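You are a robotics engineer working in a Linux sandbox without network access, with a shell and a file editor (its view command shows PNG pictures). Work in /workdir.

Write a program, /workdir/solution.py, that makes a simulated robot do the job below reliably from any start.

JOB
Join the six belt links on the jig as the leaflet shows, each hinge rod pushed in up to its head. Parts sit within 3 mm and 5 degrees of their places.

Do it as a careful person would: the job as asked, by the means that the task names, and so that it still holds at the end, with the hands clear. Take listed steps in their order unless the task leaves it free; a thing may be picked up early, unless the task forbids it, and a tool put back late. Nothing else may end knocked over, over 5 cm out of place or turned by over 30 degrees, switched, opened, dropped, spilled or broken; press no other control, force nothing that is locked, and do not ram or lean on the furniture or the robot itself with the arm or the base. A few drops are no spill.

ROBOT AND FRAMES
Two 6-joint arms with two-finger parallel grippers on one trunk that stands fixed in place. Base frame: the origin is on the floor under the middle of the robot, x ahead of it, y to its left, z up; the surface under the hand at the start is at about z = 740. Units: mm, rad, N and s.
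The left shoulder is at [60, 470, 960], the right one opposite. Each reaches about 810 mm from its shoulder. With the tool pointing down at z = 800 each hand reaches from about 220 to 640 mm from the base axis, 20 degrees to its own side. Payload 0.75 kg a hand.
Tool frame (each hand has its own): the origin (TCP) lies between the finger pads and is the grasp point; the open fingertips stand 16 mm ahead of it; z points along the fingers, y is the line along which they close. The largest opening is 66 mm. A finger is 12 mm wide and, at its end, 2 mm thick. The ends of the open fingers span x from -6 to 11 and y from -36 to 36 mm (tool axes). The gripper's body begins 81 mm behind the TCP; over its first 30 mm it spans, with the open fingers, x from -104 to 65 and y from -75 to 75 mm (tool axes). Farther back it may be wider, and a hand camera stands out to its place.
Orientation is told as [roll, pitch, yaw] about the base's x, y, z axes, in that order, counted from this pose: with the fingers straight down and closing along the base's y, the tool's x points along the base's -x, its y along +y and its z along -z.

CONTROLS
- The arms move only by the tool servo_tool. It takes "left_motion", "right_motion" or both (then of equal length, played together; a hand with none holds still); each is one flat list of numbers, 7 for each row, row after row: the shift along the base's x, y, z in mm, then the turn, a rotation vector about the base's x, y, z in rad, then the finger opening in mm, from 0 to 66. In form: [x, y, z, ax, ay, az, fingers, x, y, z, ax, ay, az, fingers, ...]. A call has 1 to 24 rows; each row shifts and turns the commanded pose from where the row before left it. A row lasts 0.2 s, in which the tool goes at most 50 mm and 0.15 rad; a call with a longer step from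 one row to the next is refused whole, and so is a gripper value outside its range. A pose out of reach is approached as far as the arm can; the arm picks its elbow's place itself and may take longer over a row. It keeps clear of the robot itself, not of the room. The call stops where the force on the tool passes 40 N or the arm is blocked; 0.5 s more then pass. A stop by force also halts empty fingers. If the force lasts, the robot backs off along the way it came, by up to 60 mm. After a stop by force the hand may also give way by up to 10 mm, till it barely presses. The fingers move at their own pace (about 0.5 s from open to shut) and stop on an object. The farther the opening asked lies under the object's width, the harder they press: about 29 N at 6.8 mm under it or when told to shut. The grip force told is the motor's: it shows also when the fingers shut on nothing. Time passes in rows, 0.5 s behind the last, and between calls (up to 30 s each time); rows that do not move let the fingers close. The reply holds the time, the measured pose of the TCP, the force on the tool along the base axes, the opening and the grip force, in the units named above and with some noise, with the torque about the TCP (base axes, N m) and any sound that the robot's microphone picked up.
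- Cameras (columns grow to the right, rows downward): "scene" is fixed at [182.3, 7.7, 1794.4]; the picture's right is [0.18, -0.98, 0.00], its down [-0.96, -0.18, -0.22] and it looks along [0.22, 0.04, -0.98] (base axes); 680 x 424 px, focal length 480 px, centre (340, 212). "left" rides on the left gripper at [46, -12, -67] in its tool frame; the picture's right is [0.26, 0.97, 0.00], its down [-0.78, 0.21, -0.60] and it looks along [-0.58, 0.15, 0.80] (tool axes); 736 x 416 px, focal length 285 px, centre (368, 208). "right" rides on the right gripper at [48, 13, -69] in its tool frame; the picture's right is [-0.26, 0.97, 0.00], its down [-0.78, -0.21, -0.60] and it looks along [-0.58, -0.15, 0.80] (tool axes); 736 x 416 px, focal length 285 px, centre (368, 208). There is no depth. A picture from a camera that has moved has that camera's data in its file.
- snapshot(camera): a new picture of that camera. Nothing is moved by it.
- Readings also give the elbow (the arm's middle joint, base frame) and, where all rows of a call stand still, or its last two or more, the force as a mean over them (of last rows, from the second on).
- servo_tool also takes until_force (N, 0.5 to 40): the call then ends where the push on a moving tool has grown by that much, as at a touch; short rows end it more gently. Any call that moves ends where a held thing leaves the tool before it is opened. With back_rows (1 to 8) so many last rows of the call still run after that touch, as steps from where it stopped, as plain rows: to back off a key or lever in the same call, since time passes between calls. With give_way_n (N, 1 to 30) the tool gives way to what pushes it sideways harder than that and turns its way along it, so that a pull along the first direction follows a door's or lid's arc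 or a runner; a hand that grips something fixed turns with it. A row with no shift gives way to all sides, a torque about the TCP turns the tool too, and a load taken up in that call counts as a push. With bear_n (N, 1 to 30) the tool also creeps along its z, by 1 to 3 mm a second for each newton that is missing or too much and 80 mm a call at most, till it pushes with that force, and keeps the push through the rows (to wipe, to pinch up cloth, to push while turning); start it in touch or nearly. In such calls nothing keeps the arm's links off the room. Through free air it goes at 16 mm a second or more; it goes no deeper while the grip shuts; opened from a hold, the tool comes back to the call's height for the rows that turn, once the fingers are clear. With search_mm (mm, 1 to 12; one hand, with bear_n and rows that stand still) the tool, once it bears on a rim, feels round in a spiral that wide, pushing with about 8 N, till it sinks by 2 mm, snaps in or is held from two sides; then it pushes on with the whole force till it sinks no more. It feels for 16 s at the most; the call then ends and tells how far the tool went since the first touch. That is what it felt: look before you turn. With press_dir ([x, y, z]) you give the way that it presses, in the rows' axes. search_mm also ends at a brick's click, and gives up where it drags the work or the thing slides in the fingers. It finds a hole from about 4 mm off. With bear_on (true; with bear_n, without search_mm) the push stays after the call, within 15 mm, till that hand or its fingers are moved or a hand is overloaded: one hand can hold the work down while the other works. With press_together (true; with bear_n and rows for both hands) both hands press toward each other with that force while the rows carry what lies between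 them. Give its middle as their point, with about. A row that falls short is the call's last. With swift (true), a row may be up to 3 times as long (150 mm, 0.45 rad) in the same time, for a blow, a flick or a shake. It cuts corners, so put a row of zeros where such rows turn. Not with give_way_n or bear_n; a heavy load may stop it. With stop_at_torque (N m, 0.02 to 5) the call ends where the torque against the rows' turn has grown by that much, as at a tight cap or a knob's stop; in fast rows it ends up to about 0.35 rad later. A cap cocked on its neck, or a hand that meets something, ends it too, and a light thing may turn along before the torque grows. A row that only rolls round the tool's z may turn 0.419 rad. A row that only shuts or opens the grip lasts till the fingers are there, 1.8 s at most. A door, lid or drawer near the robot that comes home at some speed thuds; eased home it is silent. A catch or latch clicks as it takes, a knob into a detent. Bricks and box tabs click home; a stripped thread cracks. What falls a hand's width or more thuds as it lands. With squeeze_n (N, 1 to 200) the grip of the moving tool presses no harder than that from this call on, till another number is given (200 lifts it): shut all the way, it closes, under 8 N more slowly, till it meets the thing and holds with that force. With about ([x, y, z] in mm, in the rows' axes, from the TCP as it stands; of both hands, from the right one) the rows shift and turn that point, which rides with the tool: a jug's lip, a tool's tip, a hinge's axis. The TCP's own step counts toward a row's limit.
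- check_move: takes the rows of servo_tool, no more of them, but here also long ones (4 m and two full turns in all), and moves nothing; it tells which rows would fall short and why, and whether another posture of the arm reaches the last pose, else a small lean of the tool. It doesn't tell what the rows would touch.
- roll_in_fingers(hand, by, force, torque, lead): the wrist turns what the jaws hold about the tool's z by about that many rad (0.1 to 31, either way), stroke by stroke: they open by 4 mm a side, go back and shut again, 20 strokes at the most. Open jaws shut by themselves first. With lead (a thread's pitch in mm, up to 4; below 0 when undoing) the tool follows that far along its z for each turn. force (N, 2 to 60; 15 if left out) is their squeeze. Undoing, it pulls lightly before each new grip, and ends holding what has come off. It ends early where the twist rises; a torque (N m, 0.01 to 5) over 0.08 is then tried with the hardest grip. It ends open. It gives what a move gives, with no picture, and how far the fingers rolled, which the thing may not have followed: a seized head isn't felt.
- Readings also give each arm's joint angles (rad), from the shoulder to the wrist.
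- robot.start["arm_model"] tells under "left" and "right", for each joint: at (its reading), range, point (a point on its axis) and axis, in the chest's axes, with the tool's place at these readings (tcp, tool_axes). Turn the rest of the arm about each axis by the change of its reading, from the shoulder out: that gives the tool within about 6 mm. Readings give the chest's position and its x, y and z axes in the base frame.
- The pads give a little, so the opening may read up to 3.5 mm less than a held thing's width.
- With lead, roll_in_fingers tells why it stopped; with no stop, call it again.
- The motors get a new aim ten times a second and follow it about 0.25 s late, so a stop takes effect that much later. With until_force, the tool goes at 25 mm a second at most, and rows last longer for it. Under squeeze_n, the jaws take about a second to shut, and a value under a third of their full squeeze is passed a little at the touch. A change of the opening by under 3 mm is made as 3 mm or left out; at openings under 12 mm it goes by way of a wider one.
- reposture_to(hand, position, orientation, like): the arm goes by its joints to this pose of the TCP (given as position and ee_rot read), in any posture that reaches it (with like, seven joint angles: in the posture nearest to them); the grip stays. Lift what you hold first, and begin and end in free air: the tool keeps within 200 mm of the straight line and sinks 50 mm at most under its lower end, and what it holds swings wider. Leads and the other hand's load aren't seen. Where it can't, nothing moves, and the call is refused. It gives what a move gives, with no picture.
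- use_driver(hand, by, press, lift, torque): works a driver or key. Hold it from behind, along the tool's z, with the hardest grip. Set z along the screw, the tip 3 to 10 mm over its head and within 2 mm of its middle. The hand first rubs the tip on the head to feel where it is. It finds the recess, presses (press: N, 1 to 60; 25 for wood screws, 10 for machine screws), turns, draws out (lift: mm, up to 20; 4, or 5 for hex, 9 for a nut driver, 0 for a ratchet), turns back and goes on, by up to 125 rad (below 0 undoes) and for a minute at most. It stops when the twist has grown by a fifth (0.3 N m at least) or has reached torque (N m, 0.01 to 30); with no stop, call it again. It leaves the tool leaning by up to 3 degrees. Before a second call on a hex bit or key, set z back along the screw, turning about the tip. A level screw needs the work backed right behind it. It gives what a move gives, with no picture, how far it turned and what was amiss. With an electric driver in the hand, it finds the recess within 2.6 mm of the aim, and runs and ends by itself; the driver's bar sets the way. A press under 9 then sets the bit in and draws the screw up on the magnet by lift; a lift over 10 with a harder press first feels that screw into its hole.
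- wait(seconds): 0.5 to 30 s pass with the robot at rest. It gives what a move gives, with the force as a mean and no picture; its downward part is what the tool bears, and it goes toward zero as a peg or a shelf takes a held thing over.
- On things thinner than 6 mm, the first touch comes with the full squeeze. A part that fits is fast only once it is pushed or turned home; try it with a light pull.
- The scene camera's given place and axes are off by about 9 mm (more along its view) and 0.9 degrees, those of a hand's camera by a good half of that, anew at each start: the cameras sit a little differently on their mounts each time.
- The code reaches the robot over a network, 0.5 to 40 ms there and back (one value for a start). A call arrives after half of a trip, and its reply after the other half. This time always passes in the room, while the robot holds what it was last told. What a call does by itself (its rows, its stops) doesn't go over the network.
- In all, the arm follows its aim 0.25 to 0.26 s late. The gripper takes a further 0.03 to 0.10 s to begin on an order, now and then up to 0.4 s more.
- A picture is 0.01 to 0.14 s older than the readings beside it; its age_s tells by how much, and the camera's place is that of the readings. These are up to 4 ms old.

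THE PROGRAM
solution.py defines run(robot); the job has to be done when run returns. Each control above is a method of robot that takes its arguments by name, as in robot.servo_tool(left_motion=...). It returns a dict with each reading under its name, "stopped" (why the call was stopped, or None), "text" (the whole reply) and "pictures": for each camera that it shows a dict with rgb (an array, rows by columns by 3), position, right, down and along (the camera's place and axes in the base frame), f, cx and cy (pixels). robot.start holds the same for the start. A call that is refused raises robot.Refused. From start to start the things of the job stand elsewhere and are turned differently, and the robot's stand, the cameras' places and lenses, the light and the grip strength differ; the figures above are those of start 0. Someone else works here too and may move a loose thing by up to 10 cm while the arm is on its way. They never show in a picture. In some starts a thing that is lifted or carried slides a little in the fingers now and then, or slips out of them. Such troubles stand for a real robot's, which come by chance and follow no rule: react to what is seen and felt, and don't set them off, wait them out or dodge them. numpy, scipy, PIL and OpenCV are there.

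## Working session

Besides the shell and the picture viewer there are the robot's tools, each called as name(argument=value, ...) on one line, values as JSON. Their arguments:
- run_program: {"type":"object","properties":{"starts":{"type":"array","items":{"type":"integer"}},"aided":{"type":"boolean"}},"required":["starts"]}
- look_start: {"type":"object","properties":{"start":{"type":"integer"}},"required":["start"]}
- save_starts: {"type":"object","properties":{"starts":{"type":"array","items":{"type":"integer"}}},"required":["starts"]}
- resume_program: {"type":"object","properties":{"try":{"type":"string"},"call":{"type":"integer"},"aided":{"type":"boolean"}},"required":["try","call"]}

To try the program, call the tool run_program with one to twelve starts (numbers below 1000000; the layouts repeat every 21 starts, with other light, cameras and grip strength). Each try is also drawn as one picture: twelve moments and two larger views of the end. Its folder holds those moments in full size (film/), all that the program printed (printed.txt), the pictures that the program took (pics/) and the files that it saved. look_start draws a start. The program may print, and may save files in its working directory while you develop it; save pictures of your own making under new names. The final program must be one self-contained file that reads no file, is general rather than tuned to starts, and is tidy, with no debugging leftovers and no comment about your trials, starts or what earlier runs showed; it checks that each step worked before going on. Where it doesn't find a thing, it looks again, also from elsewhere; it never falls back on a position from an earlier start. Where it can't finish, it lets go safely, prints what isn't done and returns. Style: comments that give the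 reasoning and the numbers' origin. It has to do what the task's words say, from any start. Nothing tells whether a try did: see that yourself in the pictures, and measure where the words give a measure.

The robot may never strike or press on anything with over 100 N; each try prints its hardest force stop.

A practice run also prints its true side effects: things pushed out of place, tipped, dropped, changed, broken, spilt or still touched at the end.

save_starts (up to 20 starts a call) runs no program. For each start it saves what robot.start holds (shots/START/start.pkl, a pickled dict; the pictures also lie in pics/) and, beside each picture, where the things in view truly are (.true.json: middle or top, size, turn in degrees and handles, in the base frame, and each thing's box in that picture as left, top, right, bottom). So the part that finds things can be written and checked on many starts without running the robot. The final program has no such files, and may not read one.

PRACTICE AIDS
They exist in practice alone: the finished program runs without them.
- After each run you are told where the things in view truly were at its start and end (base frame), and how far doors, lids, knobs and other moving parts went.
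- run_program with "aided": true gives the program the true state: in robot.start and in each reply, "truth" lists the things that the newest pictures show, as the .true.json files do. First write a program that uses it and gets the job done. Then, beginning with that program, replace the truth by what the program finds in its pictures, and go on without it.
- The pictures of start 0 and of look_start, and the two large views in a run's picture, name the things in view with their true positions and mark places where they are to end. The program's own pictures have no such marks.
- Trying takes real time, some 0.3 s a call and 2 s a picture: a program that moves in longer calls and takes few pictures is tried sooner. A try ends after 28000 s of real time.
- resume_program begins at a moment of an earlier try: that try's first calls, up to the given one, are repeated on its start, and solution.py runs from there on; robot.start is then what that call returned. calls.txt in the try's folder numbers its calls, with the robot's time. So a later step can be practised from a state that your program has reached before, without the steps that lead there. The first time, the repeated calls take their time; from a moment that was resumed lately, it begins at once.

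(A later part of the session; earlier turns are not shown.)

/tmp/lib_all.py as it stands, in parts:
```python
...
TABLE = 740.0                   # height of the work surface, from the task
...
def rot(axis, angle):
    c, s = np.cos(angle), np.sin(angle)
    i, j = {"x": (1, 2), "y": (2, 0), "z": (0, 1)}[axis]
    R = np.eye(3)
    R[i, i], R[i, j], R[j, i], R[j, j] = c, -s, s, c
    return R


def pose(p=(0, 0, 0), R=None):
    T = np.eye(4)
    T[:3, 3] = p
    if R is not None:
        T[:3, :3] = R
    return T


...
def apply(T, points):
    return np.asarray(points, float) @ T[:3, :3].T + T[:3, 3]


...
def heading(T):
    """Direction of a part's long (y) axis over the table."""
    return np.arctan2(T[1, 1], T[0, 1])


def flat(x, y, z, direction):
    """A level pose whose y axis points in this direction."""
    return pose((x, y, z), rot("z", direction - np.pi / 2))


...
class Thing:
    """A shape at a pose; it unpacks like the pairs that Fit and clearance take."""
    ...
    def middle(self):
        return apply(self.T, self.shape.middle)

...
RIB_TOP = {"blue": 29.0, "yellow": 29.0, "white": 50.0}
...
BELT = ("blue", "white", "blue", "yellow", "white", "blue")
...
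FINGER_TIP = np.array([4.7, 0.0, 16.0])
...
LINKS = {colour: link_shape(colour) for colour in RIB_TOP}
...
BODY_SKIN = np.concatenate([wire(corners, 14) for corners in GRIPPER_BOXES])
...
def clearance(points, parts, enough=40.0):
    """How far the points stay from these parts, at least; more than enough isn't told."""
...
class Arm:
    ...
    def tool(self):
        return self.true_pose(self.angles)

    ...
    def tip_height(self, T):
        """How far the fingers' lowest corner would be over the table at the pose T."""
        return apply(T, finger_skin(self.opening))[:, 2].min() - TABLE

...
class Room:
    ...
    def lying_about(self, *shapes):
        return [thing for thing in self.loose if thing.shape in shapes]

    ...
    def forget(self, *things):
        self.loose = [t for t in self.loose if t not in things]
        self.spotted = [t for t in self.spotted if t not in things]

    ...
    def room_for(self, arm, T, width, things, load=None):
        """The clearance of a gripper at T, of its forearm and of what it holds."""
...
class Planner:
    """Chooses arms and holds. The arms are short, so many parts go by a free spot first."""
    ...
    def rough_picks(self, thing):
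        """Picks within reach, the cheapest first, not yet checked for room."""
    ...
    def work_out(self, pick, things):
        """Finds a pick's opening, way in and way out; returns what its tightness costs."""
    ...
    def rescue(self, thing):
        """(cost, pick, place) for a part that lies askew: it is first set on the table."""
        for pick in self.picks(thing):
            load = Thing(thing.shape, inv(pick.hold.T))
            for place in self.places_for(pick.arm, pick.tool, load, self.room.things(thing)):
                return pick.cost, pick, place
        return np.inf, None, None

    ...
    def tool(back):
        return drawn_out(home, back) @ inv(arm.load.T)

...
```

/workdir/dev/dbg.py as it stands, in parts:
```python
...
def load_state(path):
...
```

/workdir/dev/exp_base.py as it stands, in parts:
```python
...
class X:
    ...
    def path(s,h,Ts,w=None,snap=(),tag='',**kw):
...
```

run_program(starts=[236,237,238,239,240,241,242,243])

```text
start 236: the program ran to its end; ended at 1549 s after 665 calls; force stops 0; side effects: none; picture: runs/038_start236/film.png
truly, at the start (base frame, mm): blue belt link middle [479.0, -19.0, 754.0], turned 102.0 degrees; white flight link middle [384.0, 222.0, 765.0], turned 152.0 degrees; blue belt link middle [391.0, 361.0, 754.0], turned 116.0 degrees; yellow marker link middle [509.0, 540.0, 754.0], turned 60.0 degrees; white flight link middle [559.0, 340.0, 765.0], turned 113.0 degrees; blue belt link middle [746.0, 387.0, 754.0], turned -14.0 degrees; hinge rod middle [470.0, -218.0, 769.0], turned -76.0 degrees; hinge rod middle [479.0, -257.0, 769.0], turned -76.0 degrees; hinge rod middle [489.0, -296.0, 769.0], turned -76.0 degrees; hinge rod middle [498.0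, -335.0, 769.0], turned -76.0 degrees; hinge rod middle [507.0, -374.0, 769.0], turned -76.0 degrees; notched rod rest middle [498.0, -294.0, 755.0], turned -76.0 degrees
truly, at the end (base frame, mm): blue belt link middle [580.0, 85.0, 799.0], turned 90.0 degrees; white flight link middle [580.0, -15.0, 810.0], turned 90.0 degrees; blue belt link middle [580.0, 185.0, 799.0], turned -90.0 degrees; yellow marker link middle [580.0, 35.0, 799.0], turned 90.0 degrees; white flight link middle [580.0, 135.0, 810.0], turned 90.0 degrees; blue belt link middle [580.0, -65.0, 799.0], turned -90.0 degrees; hinge rod middle [470.0, -218.0, 769.0], turned -76.0 degrees; hinge rod middle [479.0, -257.0, 769.0], turned -76.0 degrees; hinge rod middle [489.0, -296.0, 769.0], turned -76.0 degrees; hinge rod middle [498.0, -335.0, 769.0], turned -76.0 degrees; hinge rod middle [507.0, -374.0, 769.0], turned -76.0 degrees
Trying again: the held thing left the tool
Trying again: the held thing left the tool
Trying again: the held thing left the tool
Trying again: the part isn't where it was
Trying again: the held thing left the tool
belt 6

start 237: the program ran to its end; ended at 1571 s after 659 calls; force stops 0; side effects: none; picture: runs/038_start237/film.png
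truly, at the start (base frame, mm): blue belt link middle [360.0, 200.0, 754.0], turned 78.0 degrees; white flight link middle [546.0, 243.0, 765.0], turned -9.0 degrees; blue belt link middle [665.0, 329.0, 754.0], turned 25.0 degrees; yellow marker link middle [527.0, 541.0, 754.0], turned -16.0 degrees; white flight link middle [369.0, 427.0, 765.0], turned 37.0 degrees; blue belt link middle [654.0, 444.0, 754.0], turned -3.0 degrees; hinge rod middle [339.0, -44.0, 769.0], turned -81.0 degrees; hinge rod middle [345.0, -84.0, 769.0], turned -81.0 degrees; hinge rod middle [351.0, -123.0, 769.0], turned -81.0 degrees; hinge rod middle [357.0, -163.0, 769.0], turned -81.0 degrees; hinge rod middle [363.0, -202.0, 769.0], turned -81.0 degrees; notched rod rest middle [360.0, -122.0, 755.0], turned -81.0 degrees
truly, at the end (base frame, mm): blue belt link middle [480.0, 235.0, 799.0], turned -90.0 degrees; white flight link middle [480.0, 185.0, 810.0], turned 90.0 degrees; blue belt link middle [480.0, 135.0, 799.0], turned 90.0 degrees; yellow marker link middle [480.0, 85.0, 799.0], turned -90.0 degrees; white flight link middle [480.0, 35.0, 810.0], turned -90.0 degrees; blue belt link middle [480.0, -15.0, 799.0], turned 90.0 degrees; hinge rod middle [339.0, -44.0, 769.0], turned -81.0 degrees; hinge rod middle [345.0, -84.0, 769.0], turned -81.0 degrees; hinge rod middle [351.0, -123.0, 769.0], turned -81.0 degrees; hinge rod middle [357.0, -163.0, 769.0], turned -81.0 degrees; hinge rod middle [363.0, -202.0, 769.0], turned -81.0 degrees
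Trying again: the held thing left the tool
Trying again: the held thing left the tool
Trying again: the held thing left the tool
Trying again: the held thing left the tool
belt 6

start 238: the program ran to its end; ended at 1658 s after 749 calls; force stops 0; side effects: none; picture: runs/038_start238/film.png
truly, at the start (base frame, mm): blue belt link middle [627.0, 282.0, 754.0], turned 41.0 degrees; white flight link middle [659.0, 72.0, 765.0], turned 147.0 degrees; blue belt link middle [406.0, 12.0, 754.0], turned 125.0 degrees; yellow marker link middle [455.0, 141.0, 754.0], turned -51.0 degrees; white flight link middle [641.0, -188.0, 765.0], turned -32.0 degrees; blue belt link middle [514.0, 317.0, 754.0], turned 7.0 degrees; hinge rod middle [344.0, -288.0, 769.0], turned -54.0 degrees; hinge rod middle [367.0, -320.0, 769.0], turned -54.0 degrees; hinge rod middle [391.0, -352.0, 769.0], turned -54.0 degrees; hinge rod middle [414.0, -385.0, 769.0], turned -54.0 degrees; hinge rod middle [438.0, -417.0, 769.0], turned -54.0 degrees; notched rod rest middle [398.0, -347.0, 755.0], turned -54.0 degrees
truly, at the end (base frame, mm): blue belt link middle [530.0, -215.0, 799.0], turned 90.0 degrees; white flight link middle [530.0, -165.0, 810.0], turned -90.0 degrees; blue belt link middle [530.0, 35.0, 799.0], turned 90.0 degrees; yellow marker link middle [530.0, -115.0, 799.0], turned -90.0 degrees; white flight link middle [530.0, -15.0, 810.0], turned -90.0 degrees; blue belt link middle [530.0, -65.0, 799.0], turned -90.0 degrees; hinge rod middle [344.0, -288.0, 769.0], turned -54.0 degrees; hinge rod middle [367.0, -320.0, 769.0], turned -54.0 degrees; hinge rod middle [391.0, -352.0, 769.0], turned -54.0 degrees; hinge rod middle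 [414.0, -385.0, 769.0], turned -54.0 degrees; hinge rod middle [438.0, -417.0, 769.0], turned -54.0 degrees
Trying again: the held thing left the tool
Trying again: the held thing left the tool
Trying again: the held thing left the tool
Trying again: the held thing left the tool
belt 6

start 239: the program ran to its end; ended at 1623 s after 688 calls; force stops 0; side effects: none; picture: runs/038_start239/film.png
truly, at the start (base frame, mm): blue belt link middle [377.0, -47.0, 754.0], turned 78.0 degrees; white flight link middle [483.0, 267.0, 765.0], turned -169.0 degrees; blue belt link middle [321.0, 470.0, 754.0], turned -150.0 degrees; yellow marker link middle [339.0, 172.0, 754.0], turned 23.0 degrees; white flight link middle [355.0, 306.0, 765.0], turned 115.0 degrees; blue belt link middle [589.0, 313.0, 754.0], turned 161.0 degrees; hinge rod middle [392.0, -251.0, 769.0], turned -72.0 degrees; hinge rod middle [404.0, -289.0, 769.0], turned -72.0 degrees; hinge rod middle [417.0, -327.0, 769.0], turned -72.0 degrees; hinge rod middle [429.0, -365.0, 769.0], turned -72.0 degrees; hinge rod middle [441.0, -403.0, 769.0], turned -72.0 degrees; leaflet middle [661.0, -24.0, 873.0], turned -103.0 degrees; notched rod rest middle [426.0, -324.0, 755.0], turned -72.0 degrees
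truly, at the end (base frame, mm): blue belt link middle [480.0, 135.0, 799.0], turned 90.0 degrees; white flight link middle [480.0, 85.0, 810.0], turned 90.0 degrees; blue belt link middle [480.0, -115.0, 799.0], turned 90.0 degrees; yellow marker link middle [480.0, -15.0, 799.0], turned -90.0 degrees; white flight link middle [480.0, -65.0, 810.0], turned -89.0 degrees; blue belt link middle [480.0, 35.0, 799.0], turned 90.0 degrees; hinge rod middle [392.0, -251.0, 769.0], turned -72.0 degrees; hinge rod middle [404.0, -289.0, 769.0], turned -72.0 degrees; hinge rod middle [417.0, -327.0, 769.0], turned -72.0 degrees; hinge rod middle [429.0, -365.0, 769.0], turned -72.0 degrees; hinge rod middle [441.0, -403.0, 769.0], turned -72.0 degrees
Trying again: the held thing left the tool
Trying again: the held thing left the tool
Trying again: the held thing left the tool
Trying again: the held thing left the tool
belt 6

start 240: the program ran to its end; ended at 1409 s after 605 calls; force stops 0; side effects: none; picture: runs/038_start240/film.png
truly, at the start (base frame, mm): blue belt link middle [388.0, 367.0, 754.0], turned -25.0 degrees; white flight link middle [410.0, 560.0, 765.0], turned -98.0 degrees; blue belt link middle [569.0, 362.0, 754.0], turned -38.0 degrees; yellow marker link middle [294.0, 563.0, 754.0], turned 78.0 degrees; white flight link middle [330.0, 161.0, 765.0], turned -28.0 degrees; blue belt link middle [617.0, 610.0, 754.0], turned 37.0 degrees; hinge rod middle [343.0, 25.0, 769.0], turned -62.0 degrees; hinge rod middle [362.0, -10.0, 769.0], turned -62.0 degrees; hinge rod middle [381.0, -45.0, 769.0], turned -62.0 degrees; hinge rod middle [400.0, -80.0, 769.0], turned -62.0 degrees; hinge rod middle [419.0, -115.0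, 769.0], turned -62.0 degrees; notched rod rest middle [389.0, -40.0, 755.0], turned -62.0 degrees
truly, at the end (base frame, mm): blue belt link middle [480.0, 185.0, 799.0], turned 90.0 degrees; white flight link middle [480.0, 85.0, 810.0], turned 90.0 degrees; blue belt link middle [480.0, 285.0, 799.0], turned -90.0 degrees; yellow marker link middle [480.0, 135.0, 799.0], turned -90.0 degrees; white flight link middle [480.0, 235.0, 810.0], turned -90.0 degrees; blue belt link middle [480.0, 35.0, 799.0], turned 90.0 degrees; hinge rod middle [343.0, 25.0, 769.0], turned -62.0 degrees; hinge rod middle [362.0, -10.0, 769.0], turned -62.0 degrees; hinge rod middle [381.0, -45.0, 769.0], turned -62.0 degrees; hinge rod middle [400.0, -80.0, 769.0], turned -62.0 degrees; hinge rod middle [419.0, -115.0, 769.0], turned -62.0 degrees; spares box left lid wing middle [326.0, -1071.0, 741.0], turned to 0.0 degrees (shut 90.0, open 0.0)
truly, parts that move: spares box lid flap turns from 90 (shut) to 0 (open) degrees: 0 at the start, 0 to 0 on the way, 0 at the end; spares box left lid wing turns from 90 (shut) to 0 (open) degrees: 0 at the start, 0 to 0 on the way, 0 at the end
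Trying again: the held thing left the tool
Trying again: the held thing left the tool
Trying again: the held thing left the tool
Trying again: the held thing left the tool
belt 6

start 241: the program ran to its end; ended at 1410 s after 631 calls; force stops 0; side effects: none; picture: runs/038_start241/film.png
truly, at the start (base frame, mm): blue belt link middle [438.0, 260.0, 754.0], turned 76.0 degrees; white flight link middle [514.0, 421.0, 765.0], turned 127.0 degrees; blue belt link middle [510.0, 69.0, 754.0], turned 10.0 degrees; yellow marker link middle [378.0, 500.0, 754.0], turned 166.0 degrees; white flight link middle [372.0, 59.0, 765.0], turned 18.0 degrees; blue belt link middle [636.0, 536.0, 754.0], turned -134.0 degrees; hinge rod middle [366.0, -89.0, 769.0], turned -78.0 degrees; hinge rod middle [375.0, -128.0, 769.0], turned -78.0 degrees; hinge rod middle [383.0, -167.0, 769.0], turned -78.0 degrees; hinge rod middle [391.0, -207.0, 769.0], turned -78.0 degrees; hinge rod middle [399.0, -246.0, 769.0], turned -78.0 degrees; notched rod rest middle [392.0, -165.0, 755.0], turned -78.0 degrees
truly, at the end (base frame, mm): blue belt link middle [580.0, 86.0, 799.0], turned 90.0 degrees; white flight link middle [580.0, -15.0, 810.0], turned 90.0 degrees; blue belt link middle [580.0, 186.0, 799.0], turned 90.0 degrees; yellow marker link middle [580.0, 35.0, 799.0], turned 90.0 degrees; white flight link middle [580.0, 136.0, 810.0], turned 90.0 degrees; blue belt link middle [580.0, -65.0, 799.0], turned -90.0 degrees; hinge rod middle [366.0, -89.0, 769.0], turned -78.0 degrees; hinge rod middle [375.0, -128.0, 769.0], turned -78.0 degrees; hinge rod middle [383.0, -167.0, 769.0], turned -78.0 degrees; hinge rod middle [391.0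, -207.0, 769.0], turned -78.0 degrees; hinge rod middle [399.0, -246.0, 769.0], turned -78.0 degrees
Trying again: the held thing left the tool
Trying again: the held thing left the tool
Trying again: the held thing left the tool
Trying again: the held thing left the tool
belt 6

start 242: the program ran to its end; ended at 1886 s after 728 calls; force stops 0; side effects: none; picture: runs/038_start242/film.png
truly, at the start (base frame, mm): blue belt link middle [300.0, 372.0, 754.0], turned -149.0 degrees; white flight link middle [595.0, 486.0, 765.0], turned 173.0 degrees; blue belt link middle [520.0, 370.0, 754.0], turned 106.0 degrees; yellow marker link middle [299.0, 581.0, 754.0], turned -168.0 degrees; white flight link middle [309.0, 2.0, 765.0], turned -85.0 degrees; blue belt link middle [517.0, 95.0, 754.0], turned -81.0 degrees; hinge rod middle [342.0, -86.0, 769.0], turned -86.0 degrees; hinge rod middle [345.0, -125.0, 769.0], turned -86.0 degrees; hinge rod middle [349.0, -165.0, 769.0], turned -86.0 degrees; hinge rod middle [352.0, -205.0, 769.0], turned -86.0 degrees; hinge rod middle [355.0, -245.0, 769.0], turned -86.0 degrees; notched rod rest middle [358.0, -165.0, 755.0], turned -86.0 degrees; leaflet middle [709.0, -45.0, 873.0], turned -96.0 degrees
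truly, at the end (base frame, mm): blue belt link middle [430.0, 85.0, 799.0], turned 90.0 degrees; white flight link middle [430.0, -15.0, 810.0], turned 91.0 degrees; blue belt link middle [552.0, 65.0, 754.0], turned -130.0 degrees; yellow marker link middle [430.0, 35.0, 799.0], turned 90.0 degrees; white flight link middle [430.0, 135.0, 810.0], turned -90.0 degrees; blue belt link middle [430.0, 185.0, 799.0], turned -90.0 degrees; hinge rod middle [342.0, -86.0, 769.0], turned -86.0 degrees; hinge rod middle [345.0, -125.0, 769.0], turned -86.0 degrees; hinge rod middle [349.0, -165.0, 769.0], turned -86.0 degrees; hinge rod middle [352.0, -205.0, 769.0], turned -86.0 degrees; hinge rod middle [355.0, -245.0, 769.0], turned -86.0 degrees
Trying again: the fingers have missed the part
Trying again: the held thing left the tool
Trying again: the held thing left the tool
Trying again: the held thing left the tool
Trying again: the left arm stopped: stopped in row 1 (left hand): the held thing left the tool; the commanded pose is now the measured one
Trying again: no blue link is to be had
Trying again: no blue link is to be had
Trying again: no blue link is to be had
Trying again: no blue link is to be had
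Trying again: no blue link is to be had
Trying again: no blue link is to be had
Trying again: no blue link is to be had
Trying again: no blue link is to be had
Trying again: no blue link is to be had
belt 5

start 243: the program ran to its end; ended at 1527 s after 634 calls; force stops 0; side effects: none; picture: runs/038_start243/film.png
truly, at the start (base frame, mm): blue belt link middle [310.0, 351.0, 754.0], turned 32.0 degrees; white flight link middle [346.0, 173.0, 765.0], turned 20.0 degrees; blue belt link middle [576.0, 166.0, 754.0], turned -155.0 degrees; yellow marker link middle [478.0, 549.0, 754.0], turned -60.0 degrees; white flight link middle [407.0, -51.0, 765.0], turned 162.0 degrees; blue belt link middle [626.0, 356.0, 754.0], turned 127.0 degrees; hinge rod middle [487.0, -212.0, 769.0], turned -117.0 degrees; hinge rod middle [469.0, -248.0, 769.0], turned -117.0 degrees; hinge rod middle [451.0, -283.0, 769.0], turned -117.0 degrees; hinge rod middle [433.0, -319.0, 769.0], turned -117.0 degrees; hinge rod middle [414.0, -355.0, 769.0], turned -117.0 degrees; notched rod rest middle [459.0, -288.0, 755.0], turned -117.0 degrees
truly, at the end (base frame, mm): blue belt link middle [480.0, -65.0, 799.0], turned 90.0 degrees; white flight link middle [480.0, 135.0, 810.0], turned -90.0 degrees; blue belt link middle [480.0, 185.0, 799.0], turned -90.0 degrees; yellow marker link middle [480.0, 35.0, 799.0], turned 90.0 degrees; white flight link middle [480.0, -15.0, 810.0], turned 90.0 degrees; blue belt link middle [480.0, 85.0, 799.0], turned 90.0 degrees; hinge rod middle [487.0, -212.0, 769.0], turned -117.0 degrees; hinge rod middle [469.0, -248.0, 769.0], turned -117.0 degrees; hinge rod middle [451.0, -283.0, 769.0],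 turned -117.0 degrees; hinge rod middle [433.0, -319.0, 769.0], turned -117.0 degrees; hinge rod middle [414.0, -355.0, 769.0], turned -117.0 degrees
Trying again: the held thing left the tool
Trying again: the held thing left the tool
Trying again: the held thing left the tool
Trying again: the held thing left the tool
belt 6
```

```bash
cd /workdir; grep "MISHAP\|TAKE\|DROPPED\|END\|SURVEY" runs/038_start242/log.txt | cut -c1-190 | head -50; ls runs/038_start242/state*
```

```text
[13|33] SURVEY belt 0 hinged [] links [('b', 513, 358), ('b', 291, 359), ('b', 512, 81), ('y', 288, 570), ('w', 303, -14), ('w', 586, 476)] rods 5 spotted 0
[28|76] SURVEY belt 0 hinged [] links [('b', 513, 358), ('b', 291, 359), ('b', 512, 81), ('y', 288, 570), ('w', 303, -14), ('w', 586, 476)] rods 5 spotted 0
[43|120] SURVEY belt 0 hinged [] links [('b', 512, 358), ('b', 291, 359), ('b', 512, 81), ('y', 288, 570), ('w', 303, -15), ('w', 586, 476)] rods 5 spotted 0
[43|120] TAKE blue left cost 0.5 at [511.8  80.8 740. ] lean 20 tip [ 0.   8.  19.7] w 22.0 slide [10.   0.1  0. ] way [-0. -0. -1.]
[88|205] SURVEY belt 1 hinged [] links [('b', 513, 358), ('b', 291, 359), ('y', 288, 570), ('w', 303, -15), ('w', 586, 476)] rods 5 spotted 0
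[88|205] TAKE white left cost 0.1 at [302.7 -14.5 740. ] lean 28 tip [ 0.   8.  35.3] w 22.0 slide [0. 0. 0.] way [-0. -0. -1.]
[109|252] MISHAP the fingers have missed the part ['dev_run', 'work', 'move_a_link', 'take', 'take']
[117|273] SURVEY belt 1 hinged [] links [('b', 513, 358), ('b', 291, 359), ('y', 288, 570), ('w', 269, 67), ('w', 586, 476)] rods 5 spotted 0
[125|310] TAKE white left cost 0.1 at [269.2  67.3 740. ] lean 28 tip [ 0.   8.  35.3] w 22.0 slide [0. 0. 0.] way [-0. -0. -1.]
[153|362] DROPPED over slot 1 [ 5.  -0.3  0. ] opening 0.0
[153|362] MISHAP the held thing left the tool ['work', 'move_a_link', 'seat_link', '<genexpr>', 'lower_into_slot']
[159|378] SURVEY belt 1 hinged [] links [('b', 513, 358), ('b', 291, 359), ('y', 288, 570), ('w', 586, 476)] rods 5 spotted 0
[175|446] TAKE white ASKEW left cost 0.1 at [424.1 114.3 792.6] lean 33 tip [ 0.   8.  35.3] w 22.0 slide [0. 0. 0.] way [ 0.5  0.3 -0.8]
[204|505] SURVEY belt 1 hinged [] links [('b', 513, 358), ('b', 291, 359), ('y', 288, 570), ('w', 586, 476), ('w', 531, 87)] rods 5 spotted 0
[204|505] TAKE white left cost 0.1 at [531.3  87.5 740. ] lean 28 tip [ 0.   8.  35.3] w 22.0 slide [0. 0. 0.] way [-0. -0. -1.]
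[246|590] SURVEY belt 2 hinged [] links [('b', 513, 358), ('b', 291, 359), ('y', 288, 570), ('w', 586, 476)] rods 5 spotted 0
[246|590] TAKE blue left cost 0.1 at [512.6 358.4 740. ] lean 28 tip [ 0.   8.  20.3] w 22.0 slide [0. 0. 0.] way [-0. -0. -1.]
[274|650] DROPPED over slot 2 [-3.8 -5.9  0. ] opening 0.0
[274|650] MISHAP the held thing left the tool ['work', 'move_a_link', 'seat_link', '<genexpr>', 'lower_into_slot']
[281|669] SURVEY belt 2 hinged [] links [('b', 291, 359), ('y', 288, 570), ('w', 586, 476)] rods 5 spotted 0
[297|735] TAKE blue ASKEW left cost 0.1 at [419.3  76.9 795. ] lean 29 tip [ 0.   8.  20.3] w 22.0 slide [0. 0. 0.] way [ 0.5  0.1 -0.9]
[326|794] SURVEY belt 2 hinged [] links [('b', 291, 359), ('b', 530, 90), ('y', 288, 570), ('w', 586, 476)] rods 5 spotted 0
[326|794] TAKE blue left cost 0.1 at [291.3 359.1 740. ] lean 28 tip [ 0.   8.  20.3] w 22.0 slide [0. 0. 0.] way [-0. -0. -1.]
[366|879] SURVEY belt 3 hinged [] links [('b', 531, 90), ('y', 288, 570), ('w', 586, 476)] rods 5 spotted 0
[366|879] TAKE yellow left cost 0.1 at [287.9 569.5 740. ] lean 28 tip [ 0.   8.  20.3] w 22.0 slide [0. 0. 0.] way [-0. -0. -1.]
[404|956] SURVEY belt 4 hinged [] links [('b', 531, 90), ('w', 586, 476)] rods 5 spotted 0
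[404|956] TAKE white left cost 0.3 at [586.3 476.3 740. ] lean 35 tip [ 0.   8.  35.9] w 22.0 slide [0. 0. 0.] way [-0. -0. -1.]
[436|1017] DROPPED over slot 4 [-6.1 -7.9  0. ] opening 0.0
[436|1017] MISHAP the held thing left the tool ['work', 'move_a_link', 'seat_link', '<genexpr>', 'lower_into_slot']
[442|1034] SURVEY belt 4 hinged [] links [('b', 531, 90)] rods 5 spotted 0
[458|1101] TAKE white ASKEW right cost 0.1 at [418.5 -24.4 795.8] lean 28 tip [ 0.   8.  35.3] w 22.0 slide [0. 0. 0.] way [ 0.5  0.1 -0.9]
[489|1167] SURVEY belt 4 hinged [] links [('b', 531, 90), ('w', 317, -10)] rods 5 spotted 0
[489|1167] TAKE white right cost 0.1 at [316.6  -9.8 740. ] lean 28 tip [ 0.   8.  35.3] w 22.0 slide [0. 0. 0.] way [-0. -0. -1.]
[535|1257] SURVEY belt 5 hinged [] links [('b', 530, 90)] rods 5 spotted 0
[535|1257] TAKE blue left cost 2.1 at [530.4  89.6 740. ] lean 0 tip [ 0. 17. 18.] w 22.0 slide [0. 0. 0.] way [-0. -0. -1.]
[554|1296] MISHAP the left arm stopped: stopped in row 1 (left hand): the held thing left the tool; the commanded pose is now the measured one ['move_a_link', 'set_on_table', 'go_to', 'try_t
[560|1311] SURVEY belt 5 hinged [] links [] rods 5 spotted 0
[576|1373] MISHAP no blue link is to be had ['<module>', 'run', 'dev_run', 'work', 'move_a_link']
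[579|1375] SURVEY belt 5 hinged [] links [] rods 5 spotted 0
[595|1437] MISHAP no blue link is to be had ['<module>', 'run', 'dev_run', 'work', 'move_a_link']
[598|1439] SURVEY belt 5 hinged [] links [] rods 5 spotted 0
[614|1502] MISHAP no blue link is to be had ['<module>', 'run', 'dev_run', 'work', 'move_a_link']
[617|1504] SURVEY belt 5 hinged [] links [] rods 5 spotted 0
[633|1566] MISHAP no blue link is to be had ['<module>', 'run', 'dev_run', 'work', 'move_a_link']
[636|1568] SURVEY belt 5 hinged [] links [] rods 5 spotted 0
[652|1630] MISHAP no blue link is to be had ['<module>', 'run', 'dev_run', 'work', 'move_a_link']
[655|1632] SURVEY belt 5 hinged [] links [] rods 5 spotted 0
[671|1694] MISHAP no blue link is to be had ['<module>', 'run', 'dev_run', 'work', 'move_a_link']
[674|1696] SURVEY belt 5 hinged [] links [] rods 5 spotted 0
[690|1758] MISHAP no blue link is to be had ['<module>', 'run', 'dev_run', 'work', 'move_a_link']
runs/038_start242/state_109.pkl
runs/038_start242/state_117.pkl
runs/038_start242/state_13.pkl
runs/038_start242/state_153.pkl
runs/038_start242/state_159.pkl
runs/038_start242/state_204.pkl
runs/038_start242/state_246.pkl
runs/038_start242/state_274.pkl
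runs/038_start242/state_28.pkl
runs/038_start242/state_281.pkl
runs/038_start242/state_326.pkl
runs/038_start242/state_366.pkl
runs/038_start242/state_404.pkl
runs/038_start242/state_43.pkl
runs/038_start242/state_436.pkl
runs/038_start242/state_442.pkl
runs/038_start242/state_489.pkl
runs/038_start242/state_535.pkl
runs/038_start242/state_554.pkl
runs/038_start242/state_560.pkl
runs/038_start242/state_576.pkl
runs/038_start242/state_579.pkl
runs/038_start242/state_595.pkl
runs/038_start242/state_598.pkl
runs/038_start242/state_614.pkl
runs/038_start242/state_617.pkl
runs/038_start242/state_633.pkl
runs/038_start242/state_636.pkl
runs/038_start242/state_652.pkl
runs/038_start242/state_655.pkl
runs/038_start242/state_671.pkl
runs/038_start242/state_674.pkl
runs/038_start242/state_690.pkl
runs/038_start242/state_693.pkl
runs/038_start242/state_709.pkl
runs/038_start242/state_712.pkl
runs/038_start242/state_728.pkl
runs/038_start242/state_88.pkl
```

View /workdir/runs/038_start242/film.png

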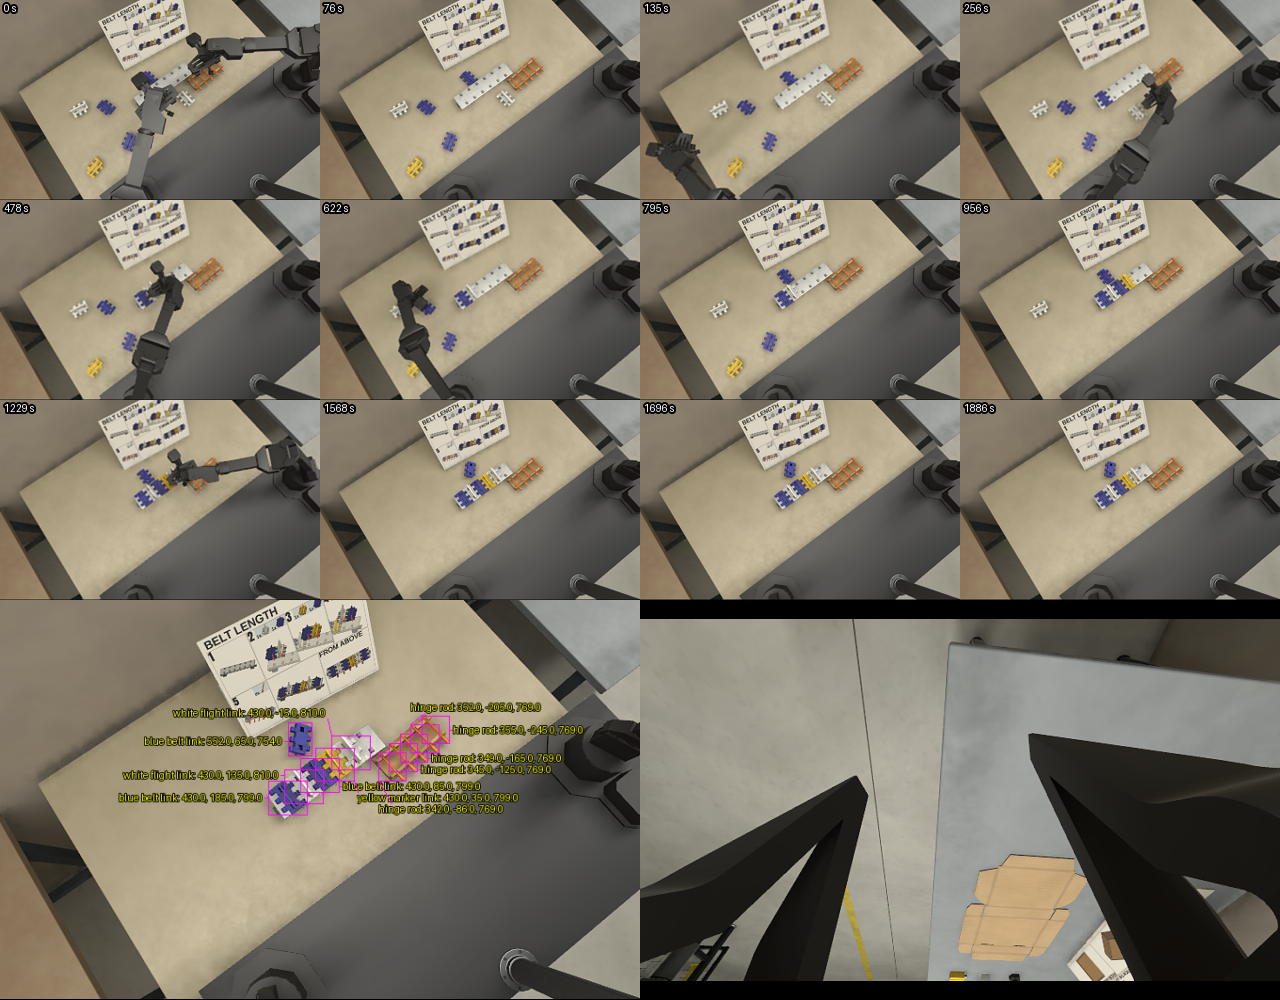

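```bash
cd /workdir; cat > /tmp/d.py <<'EOF'
import sys; sys.path.insert(0,'dev')
from dbg import *
room=load_state('runs/038_start242/state_576.pkl'); P=Planner(room)
print([(t.shape.colour,t.T[:3,3].round(),t.askew) for t in room.loose], len(room.spotted), len(room.ghosts), len(room.lost))
print(room.jig.T, room.leaflet[0].T)
for t in room.loose:
    if t.askew:
        print(t.T)
        things=room.things(t)
        rp=P.rough_picks(t); print(len(rp))
        for p in rp[:60]:
            c=P.work_out(p,things)
            print(p.arm.hand,round(p.cost,2),c,p.width,p.slide, apply(p.hold.T,FINGER_TIP), p.tool[:3,2], round(room.room_for(p.arm,p.tool,22,things),1), round(p.arm.tip_height(p.tool),1), round(apply(p.tool,BODY_SKIN)[:,2].min()-TABLE,1))
EOF
python /tmp/d.py; awk -F'[][|]' '$2>=535 && $2<=580' runs/038_start242/log.txt | cut -c1-200
```

```text
[('orange', array([ 311., -188.,  769.]), False), ('orange', array([ 307., -147.,  769.]), False), ('orange', array([ 318., -270.,  769.]), False), ('orange', array([ 314., -230.,  769.]), False), ('orange', array([ 305., -106.,  769.]), False), ('blue', array([542.,  46., 766.]), True)] 1 0 0
[[  0.01   1.    -0.   424.9 ]
 [ -1.     0.01   0.    46.24]
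 [  0.     0.     1.   785.  ]
 [  0.     0.     0.     1.  ]] [[ -0.09   1.     0.   613.03]
 [ -1.    -0.09   0.   -45.46]
 [  0.     0.     1.   740.  ]
 [  0.     0.     0.     1.  ]]
[[ -0.53  -0.77   0.36 542.48]
 [ -0.65   0.64   0.4   45.58]
 [ -0.53  -0.02  -0.85 766.24]
 [  0.     0.     0.     1.  ]]
0
[535|1257] SURVEY belt 5 hinged [] links [('b', 530, 90)] rods 5 spotted 0
[535|1257] TAKE blue left cost 2.1 at [530.4  89.6 740. ] lean 0 tip [ 0. 17. 18.] w 22.0 slide [0. 0. 0.] way [-0. -0. -1.]
[541|1278]     fit166 look_closely sc 0.70 n 287 mv [2.1 3.8 0.4][-0.2  0.3 -0.1]
[541|1278]     fit167 <genexpr> sc 0.51 n 350 mv [-0.   0.4  0.3][0.4 0.2 0.3]
[541|1278]     fit168 <genexpr> sc 0.69 n 157 mv [ 0.1 -0.  -0.4][ 0.  -0.3  0.1]
[543|1283]     approach left ok=True n=2 miss [-0.4 -0.3 -0.1] turn [ 0.   0.  -0.1] lag [ -4.6 -13.4   4.7  -8.6 -28.5 -21.8] F [ 1.8 -1.1  2.7]
[545|1284]     fit169 look_closely sc 0.72 n 238 mv [-0.4  0.9  1.4][-0.7  0.3 -0.1]
[545|1284]     fit170 look_closely sc 0.69 n 525 mv [-0.  -0.2  0. ][0.5 0.1 0.1]
[546|1287]     approach left ok=True n=1 miss [-0.3  0.1 -1.3] turn [ 0.3  0.  -0.1] lag [ -4.6 -13.4   4.7  -8.6 -28.5 -21.8] F [ 1.5 -1.4  2.8]
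[549|1291]     grip left 0 -> 4.0 miss before [ 1.1 -1.2  1.2] F [-3.5  2.4  3.6]
[552|1293]     fit171 check_link_in_hand sc 0.73 n 178 mv [ 1.6 -0.1 -1.4][-0.9  0.3  0.1]
[554|1296] STOPPED stopped in row 1 (left hand): the held thing left the tool; the commanded pose is now the measured one
[554|1296] MISHAP the left arm stopped: stopped in row 1 (left hand): the held thing left the tool; the commanded pose is now the measured one ['move_a_link', 'set_on_table', 'go_to', 'try_to_travel',
[560|1311] SURVEY belt 5 hinged [] links [] rods 5 spotted 0
[565|1328]     fit172 fitted sc 0.67 n 682 mv [-0.7 -1.6 -2.7][-0.2 -0.6 -0.2]
[565|1328]       learn left n=15 off [  8.1  -8.2   0.6 -37.4 -23.1 -17.4] shift [ -8.4 -13.7  -0.1] local [ 0.4  1.4 -2.3][ 0.2  0.6 -0.2]
[565|1328]     fit173 strays blue views 1 starts 84 cpu 1 [543.1  44.4 762.2] tilt 148 hd 140
[573|1358]     fit174 fitted sc 0.64 n 1007 mv [-0.5 -0.3  1.3][-0.5 -0.5 -0. ]
[573|1358]       learn right n=10 off [ 7.6 -6.4  3.4 12.5 36.5 48.6] shift [  9.6 -16.8  -0.1] local [-0.7 -0.3  1. ][-0.6 -0.  -0.1]
[573|1358]     fit175 strays blue views 2 starts 1 cpu 0 [542.5  45.6 766.2] tilt 148 hd 140
[576|1373] MISHAP no blue link is to be had ['<module>', 'run', 'dev_run', 'work', 'move_a_link']
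[579|1375] SURVEY belt 5 hinged [] links [] rods 5 spotted 0
```

```bash
cd /workdir; nproc; sed -n 1,60p dev/stray_test.py | cut -c1-200; sed -n 200,288p src/20_shapes.py
```

```text
2
import sys; sys.path.insert(0,'dev')
from dbg import *
import dbg,re,os
def room_for_fit(path):
    run=os.path.dirname(path); n=int(os.path.basename(path)[1:-4])
    call=next(int(l[1:].split('|')[0]) for l in open(run+'/log.txt') if f'fit{n} strays' in l)
    st=max((int(s.split('_')[-1][:-4]) for s in glob.glob(run+'/state_*.pkl') if int(s.split('_')[-1][:-4])<=call))
    return load_state(f'{run}/state_{st}.pkl')
log=[]
F0=Fit.__init__
def F(s,views,parts,pivot,sigma,search=0):
    F0(s,views,parts,pivot,sigma,search); log.append(s)
Fit.__init__=F
def desc(v,t): return f"{t.T[:3,3].round(0)} tilt {np.degrees(np.arccos(np.clip(t.T[2,2],-1,1))):.0f} hd {np.degrees(heading(t.T)):.0f} sc {Fit([v],[t],t.T,(1,1,1,.01,.01,.01)).score:.2f} show {showin
ims=[]
for path in sys.argv[1:]:
    path='runs/'+path+'.pkl'
    d=load_fit(path); view=d['views'][0]; shape=dbg._SH[d['shape']]; room=room_for_fit(path)
    t0=time.time()
    alike=[t for t in room.belt+list(room.hinged.values()) if t.shape is shape]
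    fixed=room.leaflet+[room.jig]*(shape.colour=='white')
    found=[]
    for level in room.level_parts(view,shape,covered(view,alike+fixed)):
        r=find_stray([view],shape,[level.T],alike+found,doubt=4); found+=r
        print('   level',desc(view,level),'->',[desc(view,t) for t in r])
    t1=time.time(); n=len(log)
    st=[T for T in colour_spots(view,shape,room.table,covered(view,alike+fixed+found)) if norm(T[:3,3]-view.camera[:3,3])<380]
    r=find_stray([view],shape,tumbled(view,shape,st,room.jig.T),alike+found)
    print(path,shape.colour,'askew',len(st),'fits',len(log)-n,[desc(view,t) for t in r],'time',round(t1-t0,1),round(time.time()-t1,1),flush=True)
    ims.append(overlay(view,[tuple(t) for t in found+r] or [(shape,pose())],s=1,full=True,text=path[5:]))
sheet(ims,maxw=1500)


def leaflet_shape():
    """An A3 sheet that leans back on a prop; the origin is the middle of its lower edge."""
    s = Shape()
    corners = [(-210, 0, 1), (210, 0, 1), (210, 140, 263), (-210, 140, 263)]
    for k in range(4):
        s.line(corners[k - 1], corners[k], (0, -1, 0.5), (0, -1, 0.5), 8)
    for x in (-210, 210):
        s.line((x, 0, 1), (x, 193, 1), (x, 0, 0), (x, 0, 0), 8)
    s.solid(corners + [(-210, 193, 0), (210, 193, 0)])
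    s.bulk = s.solids
    return s


def rest_shape():
    """The rods' rest, as an obstacle only: two rails on a board."""
    s = Shape()
    s.keep_off((-100, 100), (-32, -20), (0, 31))
    s.keep_off((-100, 100), (20, 32), (0, 31))
    s.keep_off((-100, 100), (-40, 40), (0, 12))
    return s


# A finger in the tool frame, with y counted outward from half the opening: a wedge, and the
# round root behind it. Triangulated from the hand cameras' pictures at two openings.
FINGER_TIP = np.array([4.7, 0.0, 16.0])
FINGER_WEDGE = np.array([(9.6, 0, 16), (-0.3, 0, 16), (9.6, 1.7, 16), (-0.3, 1.7, 16),
                         (19.3, 5.7, -35.5), (-19.1, 5.2, -35.5),
                         (19.7, 24.8, -35.5), (-19.1, 24.8, -35.5)])
FINGER_ROOT = np.array([(x, y, z) for x, z in ((19, -35), (26, -43), (27, -52), (21, -59),
                                               (11, -81), (-30, -81), (-19, -35))
                        for y in (-0.11 * (z - 16), 28)])


def finger_shape(side, grow=0.0):
    """The finger on this side of the tool's y; grow widens it as a thing that hides others."""
    s = Shape()
    for corners in (FINGER_WEDGE, FINGER_ROOT):
        spread = [c + grow * np.array(d) for c in corners
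                  for d in itertools.product((-1, 1), repeat=3)]
        s.solid(np.array(spread) * (1, side, 1))
    w = FINGER_WEDGE * (1, side, 1)
    front, back, inner, outer = (1, 0, 0.18), (-1, 0, 0.2), (0, -side, -0.1), (0, side, 0.45)
    s.line(w[0], w[1], inner, inner, 1.0)
    s.line(w[1], w[5], inner, back, 1.5)
    s.line(w[0], w[4], inner, front, 1.5)
    s.line(w[2], w[6], outer, front, 1.5)
    s.bulk = s.solids
    return s


LINKS = {colour: link_shape(colour) for colour in RIB_TOP}
JIG, ROD, LEAFLET, REST = jig_shape(), rod_shape(), leaflet_shape(), rest_shape()
PARTS = [*LINKS.values(), ROD]
FINGERS = {side: finger_shape(side) for side in (-1, 1)}
FINGER_SHADES = {side: finger_shape(side, grow=1.2) for side in (-1, 1)}


def fingers(tool, width, shapes=FINGER_SHADES):
    return [(shapes[side], tool @ pose((0, side * width / 2, 0))) for side in (-1, 1)]


# The rest of a gripper, as the other hand's camera shows it: the fingers' rail, the motors,
# the box on the far side, and the camera (on its place for either hand).
GRIPPER_BOXES = [box((-24, 24), (-75, 75), (-100, -66)), box((-35, 35), (-35, 35), (-230, -100)),
                 box((-110, -25), (-25, 25), (-137, -92)), box((24, 65), (-24, 24), (-92, -70))]
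GRIPPER = Shape()
GRIPPER.solids = GRIPPER.bulk = [convex(corners) for corners in GRIPPER_BOXES]
# The beam that carries the arms, in the base frame: there check_move begins to refuse.
BEAM = Shape()
BEAM.keep_off((0, 168), (-800, 800), (TABLE, 830))
BODY_SKIN = np.concatenate([wire(corners, 14) for corners in GRIPPER_BOXES])
FINGER_SKIN = np.r_[wire(FINGER_WEDGE, 6), wire(box((-27, 26), (5, 28), (-66, -42)), 12)]


def finger_skin(width):
    finger = FINGER_SKIN + (0, width / 2, 0)
    return np.r_[finger, finger * (1, -1, 1)]


def hidden(eye, points, parts):
    """Which points lie behind any of these parts for the eye."""
    behind = np.zeros(len(points), bool)
    for shape, T in parts:
        behind[~behind] = shape.hides(apply(inv(T), eye), apply(inv(T), points[~behind]))
    return behind
```

```bash
cd /workdir; cat > dev/overturn_test.py <<'EOF'
import sys; sys.path.insert(0,'dev')
from dbg import *
import re
def states(run, belt):
    for l in open(run+'/log.txt'):
        if f'SURVEY belt {belt} ' in l: return f"{run}/state_{l[1:].split('|')[0]}.pkl"
def overturned(shape, x, y, a):
    t = np.radians(126 if shape.colour == 'white' else 149); R = rot('y', t)
    low = min((R @ np.array([s*2.2, 0, RIB_TOP[shape.colour]]))[2] for s in (-1, 1))
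    return flat(x, y, TABLE - low, a) @ pose(R=R)
part = int(sys.argv[1]); res = []
runs = [f'runs/038_start{s}' for s in range(236, 244)][part::2]
for run in runs:
    for belt in (2, 4, 5):
        room = load_state(states(run, belt)); P = Planner(room); rng = np.random.default_rng(belt + int(run[-3:]))
        shape = LINKS[BELT[belt]]; room.forget(room.lying_about(shape)[0]); n = 0
        while n < int(sys.argv[2]):
            side = rng.choice([-1, 1, 1]); p = apply(room.jig.T, (rng.uniform(-170, 150), side * rng.uniform(75, 150), 0))
            t = Thing(shape, overturned(shape, p[0], p[1], rng.uniform(0, 7)), True)
            if clearance(apply(t.T, shape.skin), room.things()) < 2: continue
            n += 1; room.loose.append(t); t0 = time.time()
            cost, pick, place = P.rescue(t); up = Thing(shape, flat(*t.middle[:2], TABLE, heading(t.T)))
            room.loose.remove(t)
            res.append((side, np.isfinite(cost)))
            print(run[-3:], belt, side, t.middle.round(), round(np.degrees(heading(t.T))), 'cost', round(cost, 1), None if pick is None else (pick.arm.hand, round(np.degrees(np.arccos(place[2, 2])))), 'rough', len(P.rough_picks(t)), f'{time.time()-t0:.0f}s', flush=True)
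for s in (-1, 1): print('side', s, np.mean([b for a, b in res if a == s]), sum(a == s for a, b in res))
EOF
(python dev/overturn_test.py 0 8 > /tmp/o0.txt 2>&1 &); python dev/overturn_test.py 1 8 > /tmp/o1.txt 2>&1; sleep 20; tail -2 /tmp/o0.txt /tmp/o1.txt 2>/dev/null || (tail -n 2 /tmp/o0.txt; tail -n 2 /tmp/o1.txt); head -40 /tmp/o0.txt
```

```text
side -1 0.675 40
side 1 0.23214285714285715 56
side -1 0.8333333333333334 54
side 1 0.23809523809523808 42
236 2 -1 [480. 120. 760.] -159 cost 2.7 ('left', 46) rough 30 1s
236 2 -1 [482. 194. 760.] -125 cost inf None rough 4 0s
236 2 -1 [451. 125. 760.] 87 cost inf None rough 2 0s
236 2 -1 [478.  88. 760.] 53 cost inf None rough 0 0s
236 2 -1 [455.  93. 760.] 108 cost inf None rough 2 0s
236 2 -1 [457. 225. 760.] -136 cost 3.4 ('left', 46) rough 17 0s
236 2 -1 [442. 133. 760.] 71 cost inf None rough 3 0s
236 2 1 [659. -77. 760.] 63 cost inf None rough 0 0s
236 4 -1 [445. 128. 767.] 54 cost 2.6 ('left', 60) rough 3 0s
236 4 -1 [441. -22. 767.] 113 cost inf None rough 0 0s
236 4 -1 [489. -38. 767.] 49 cost inf None rough 0 0s
236 4 -1 [463. -45. 767.] -108 cost 1.9 ('left', 29) rough 60 1s
236 4 -1 [447.  88. 767.] 19 cost 3.3 ('left', 60) rough 5 0s
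236 4 1 [659. -68. 767.] 95 cost inf None rough 0 0s
236 4 -1 [469. 166. 767.] 5 cost 2.6 ('left', 46) rough 10 0s
236 4 -1 [462. 160. 767.] -23 cost 2.0 ('left', 29) rough 20 0s
236 5 -1 [464. 148. 760.] 29 cost inf None rough 3 0s
236 5 -1 [496.  86. 760.] 101 cost inf None rough 0 0s
236 5 -1 [435. -29. 760.] -82 cost 2.4 ('left', 46) rough 37 0s
236 5 -1 [454.  40. 760.] -5 cost 2.4 ('right', 46) rough 24 0s
236 5 -1 [462.  -5. 760.] 1 cost 2.4 ('right', 46) rough 23 0s
236 5 -1 [461.  72. 760.] -15 cost 2.5 ('right', 46) rough 23 0s
236 5 -1 [495.  -5. 760.] -95 cost 2.4 ('left', 46) rough 35 0s
236 5 -1 [438. 102. 760.] 43 cost inf None rough 1 0s
238 2 1 [629.  76. 760.] 168 cost inf None rough 0 0s
238 2 1 [619. -89. 760.] 96 cost inf None rough 0 0s
238 2 1 [ 640. -199.  760.] 10 cost 3.9 ('right', 60) rough 2 0s
238 2 1 [676. -16. 760.] -81 cost inf None rough 0 0s
238 2 1 [649. -47. 760.] -99 cost inf None rough 0 0s
238 2 1 [653.  28. 760.] -102 cost inf None rough 6 0s
238 2 1 [ 618. -109.  760.] 37 cost inf None rough 0 0s
238 2 1 [676. -60. 760.] 16 cost inf None rough 0 0s
238 4 1 [ 647. -205.  767.] 50 cost inf None rough 0 0s
238 4 -1 [ 441. -144.  767.] 148 cost 3.0 ('right', 60) rough 8 0s
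238 4 1 [ 675. -143.  767.] 157 cost inf None rough 0 0s
238 4 1 [656. -25. 767.] -93 cost inf None rough 0 0s
238 4 -1 [409.  30. 767.] 8 cost 1.9 ('right', 29) rough 42 1s
238 4 1 [681. -17. 767.] 22 cost inf None rough 0 0s
238 4 -1 [397. -70. 767.] -20 cost 2.3 ('right', 29) rough 56 1s
238 4 1 [ 659. -212.  767.] 22 cost inf None rough 0 0s
```

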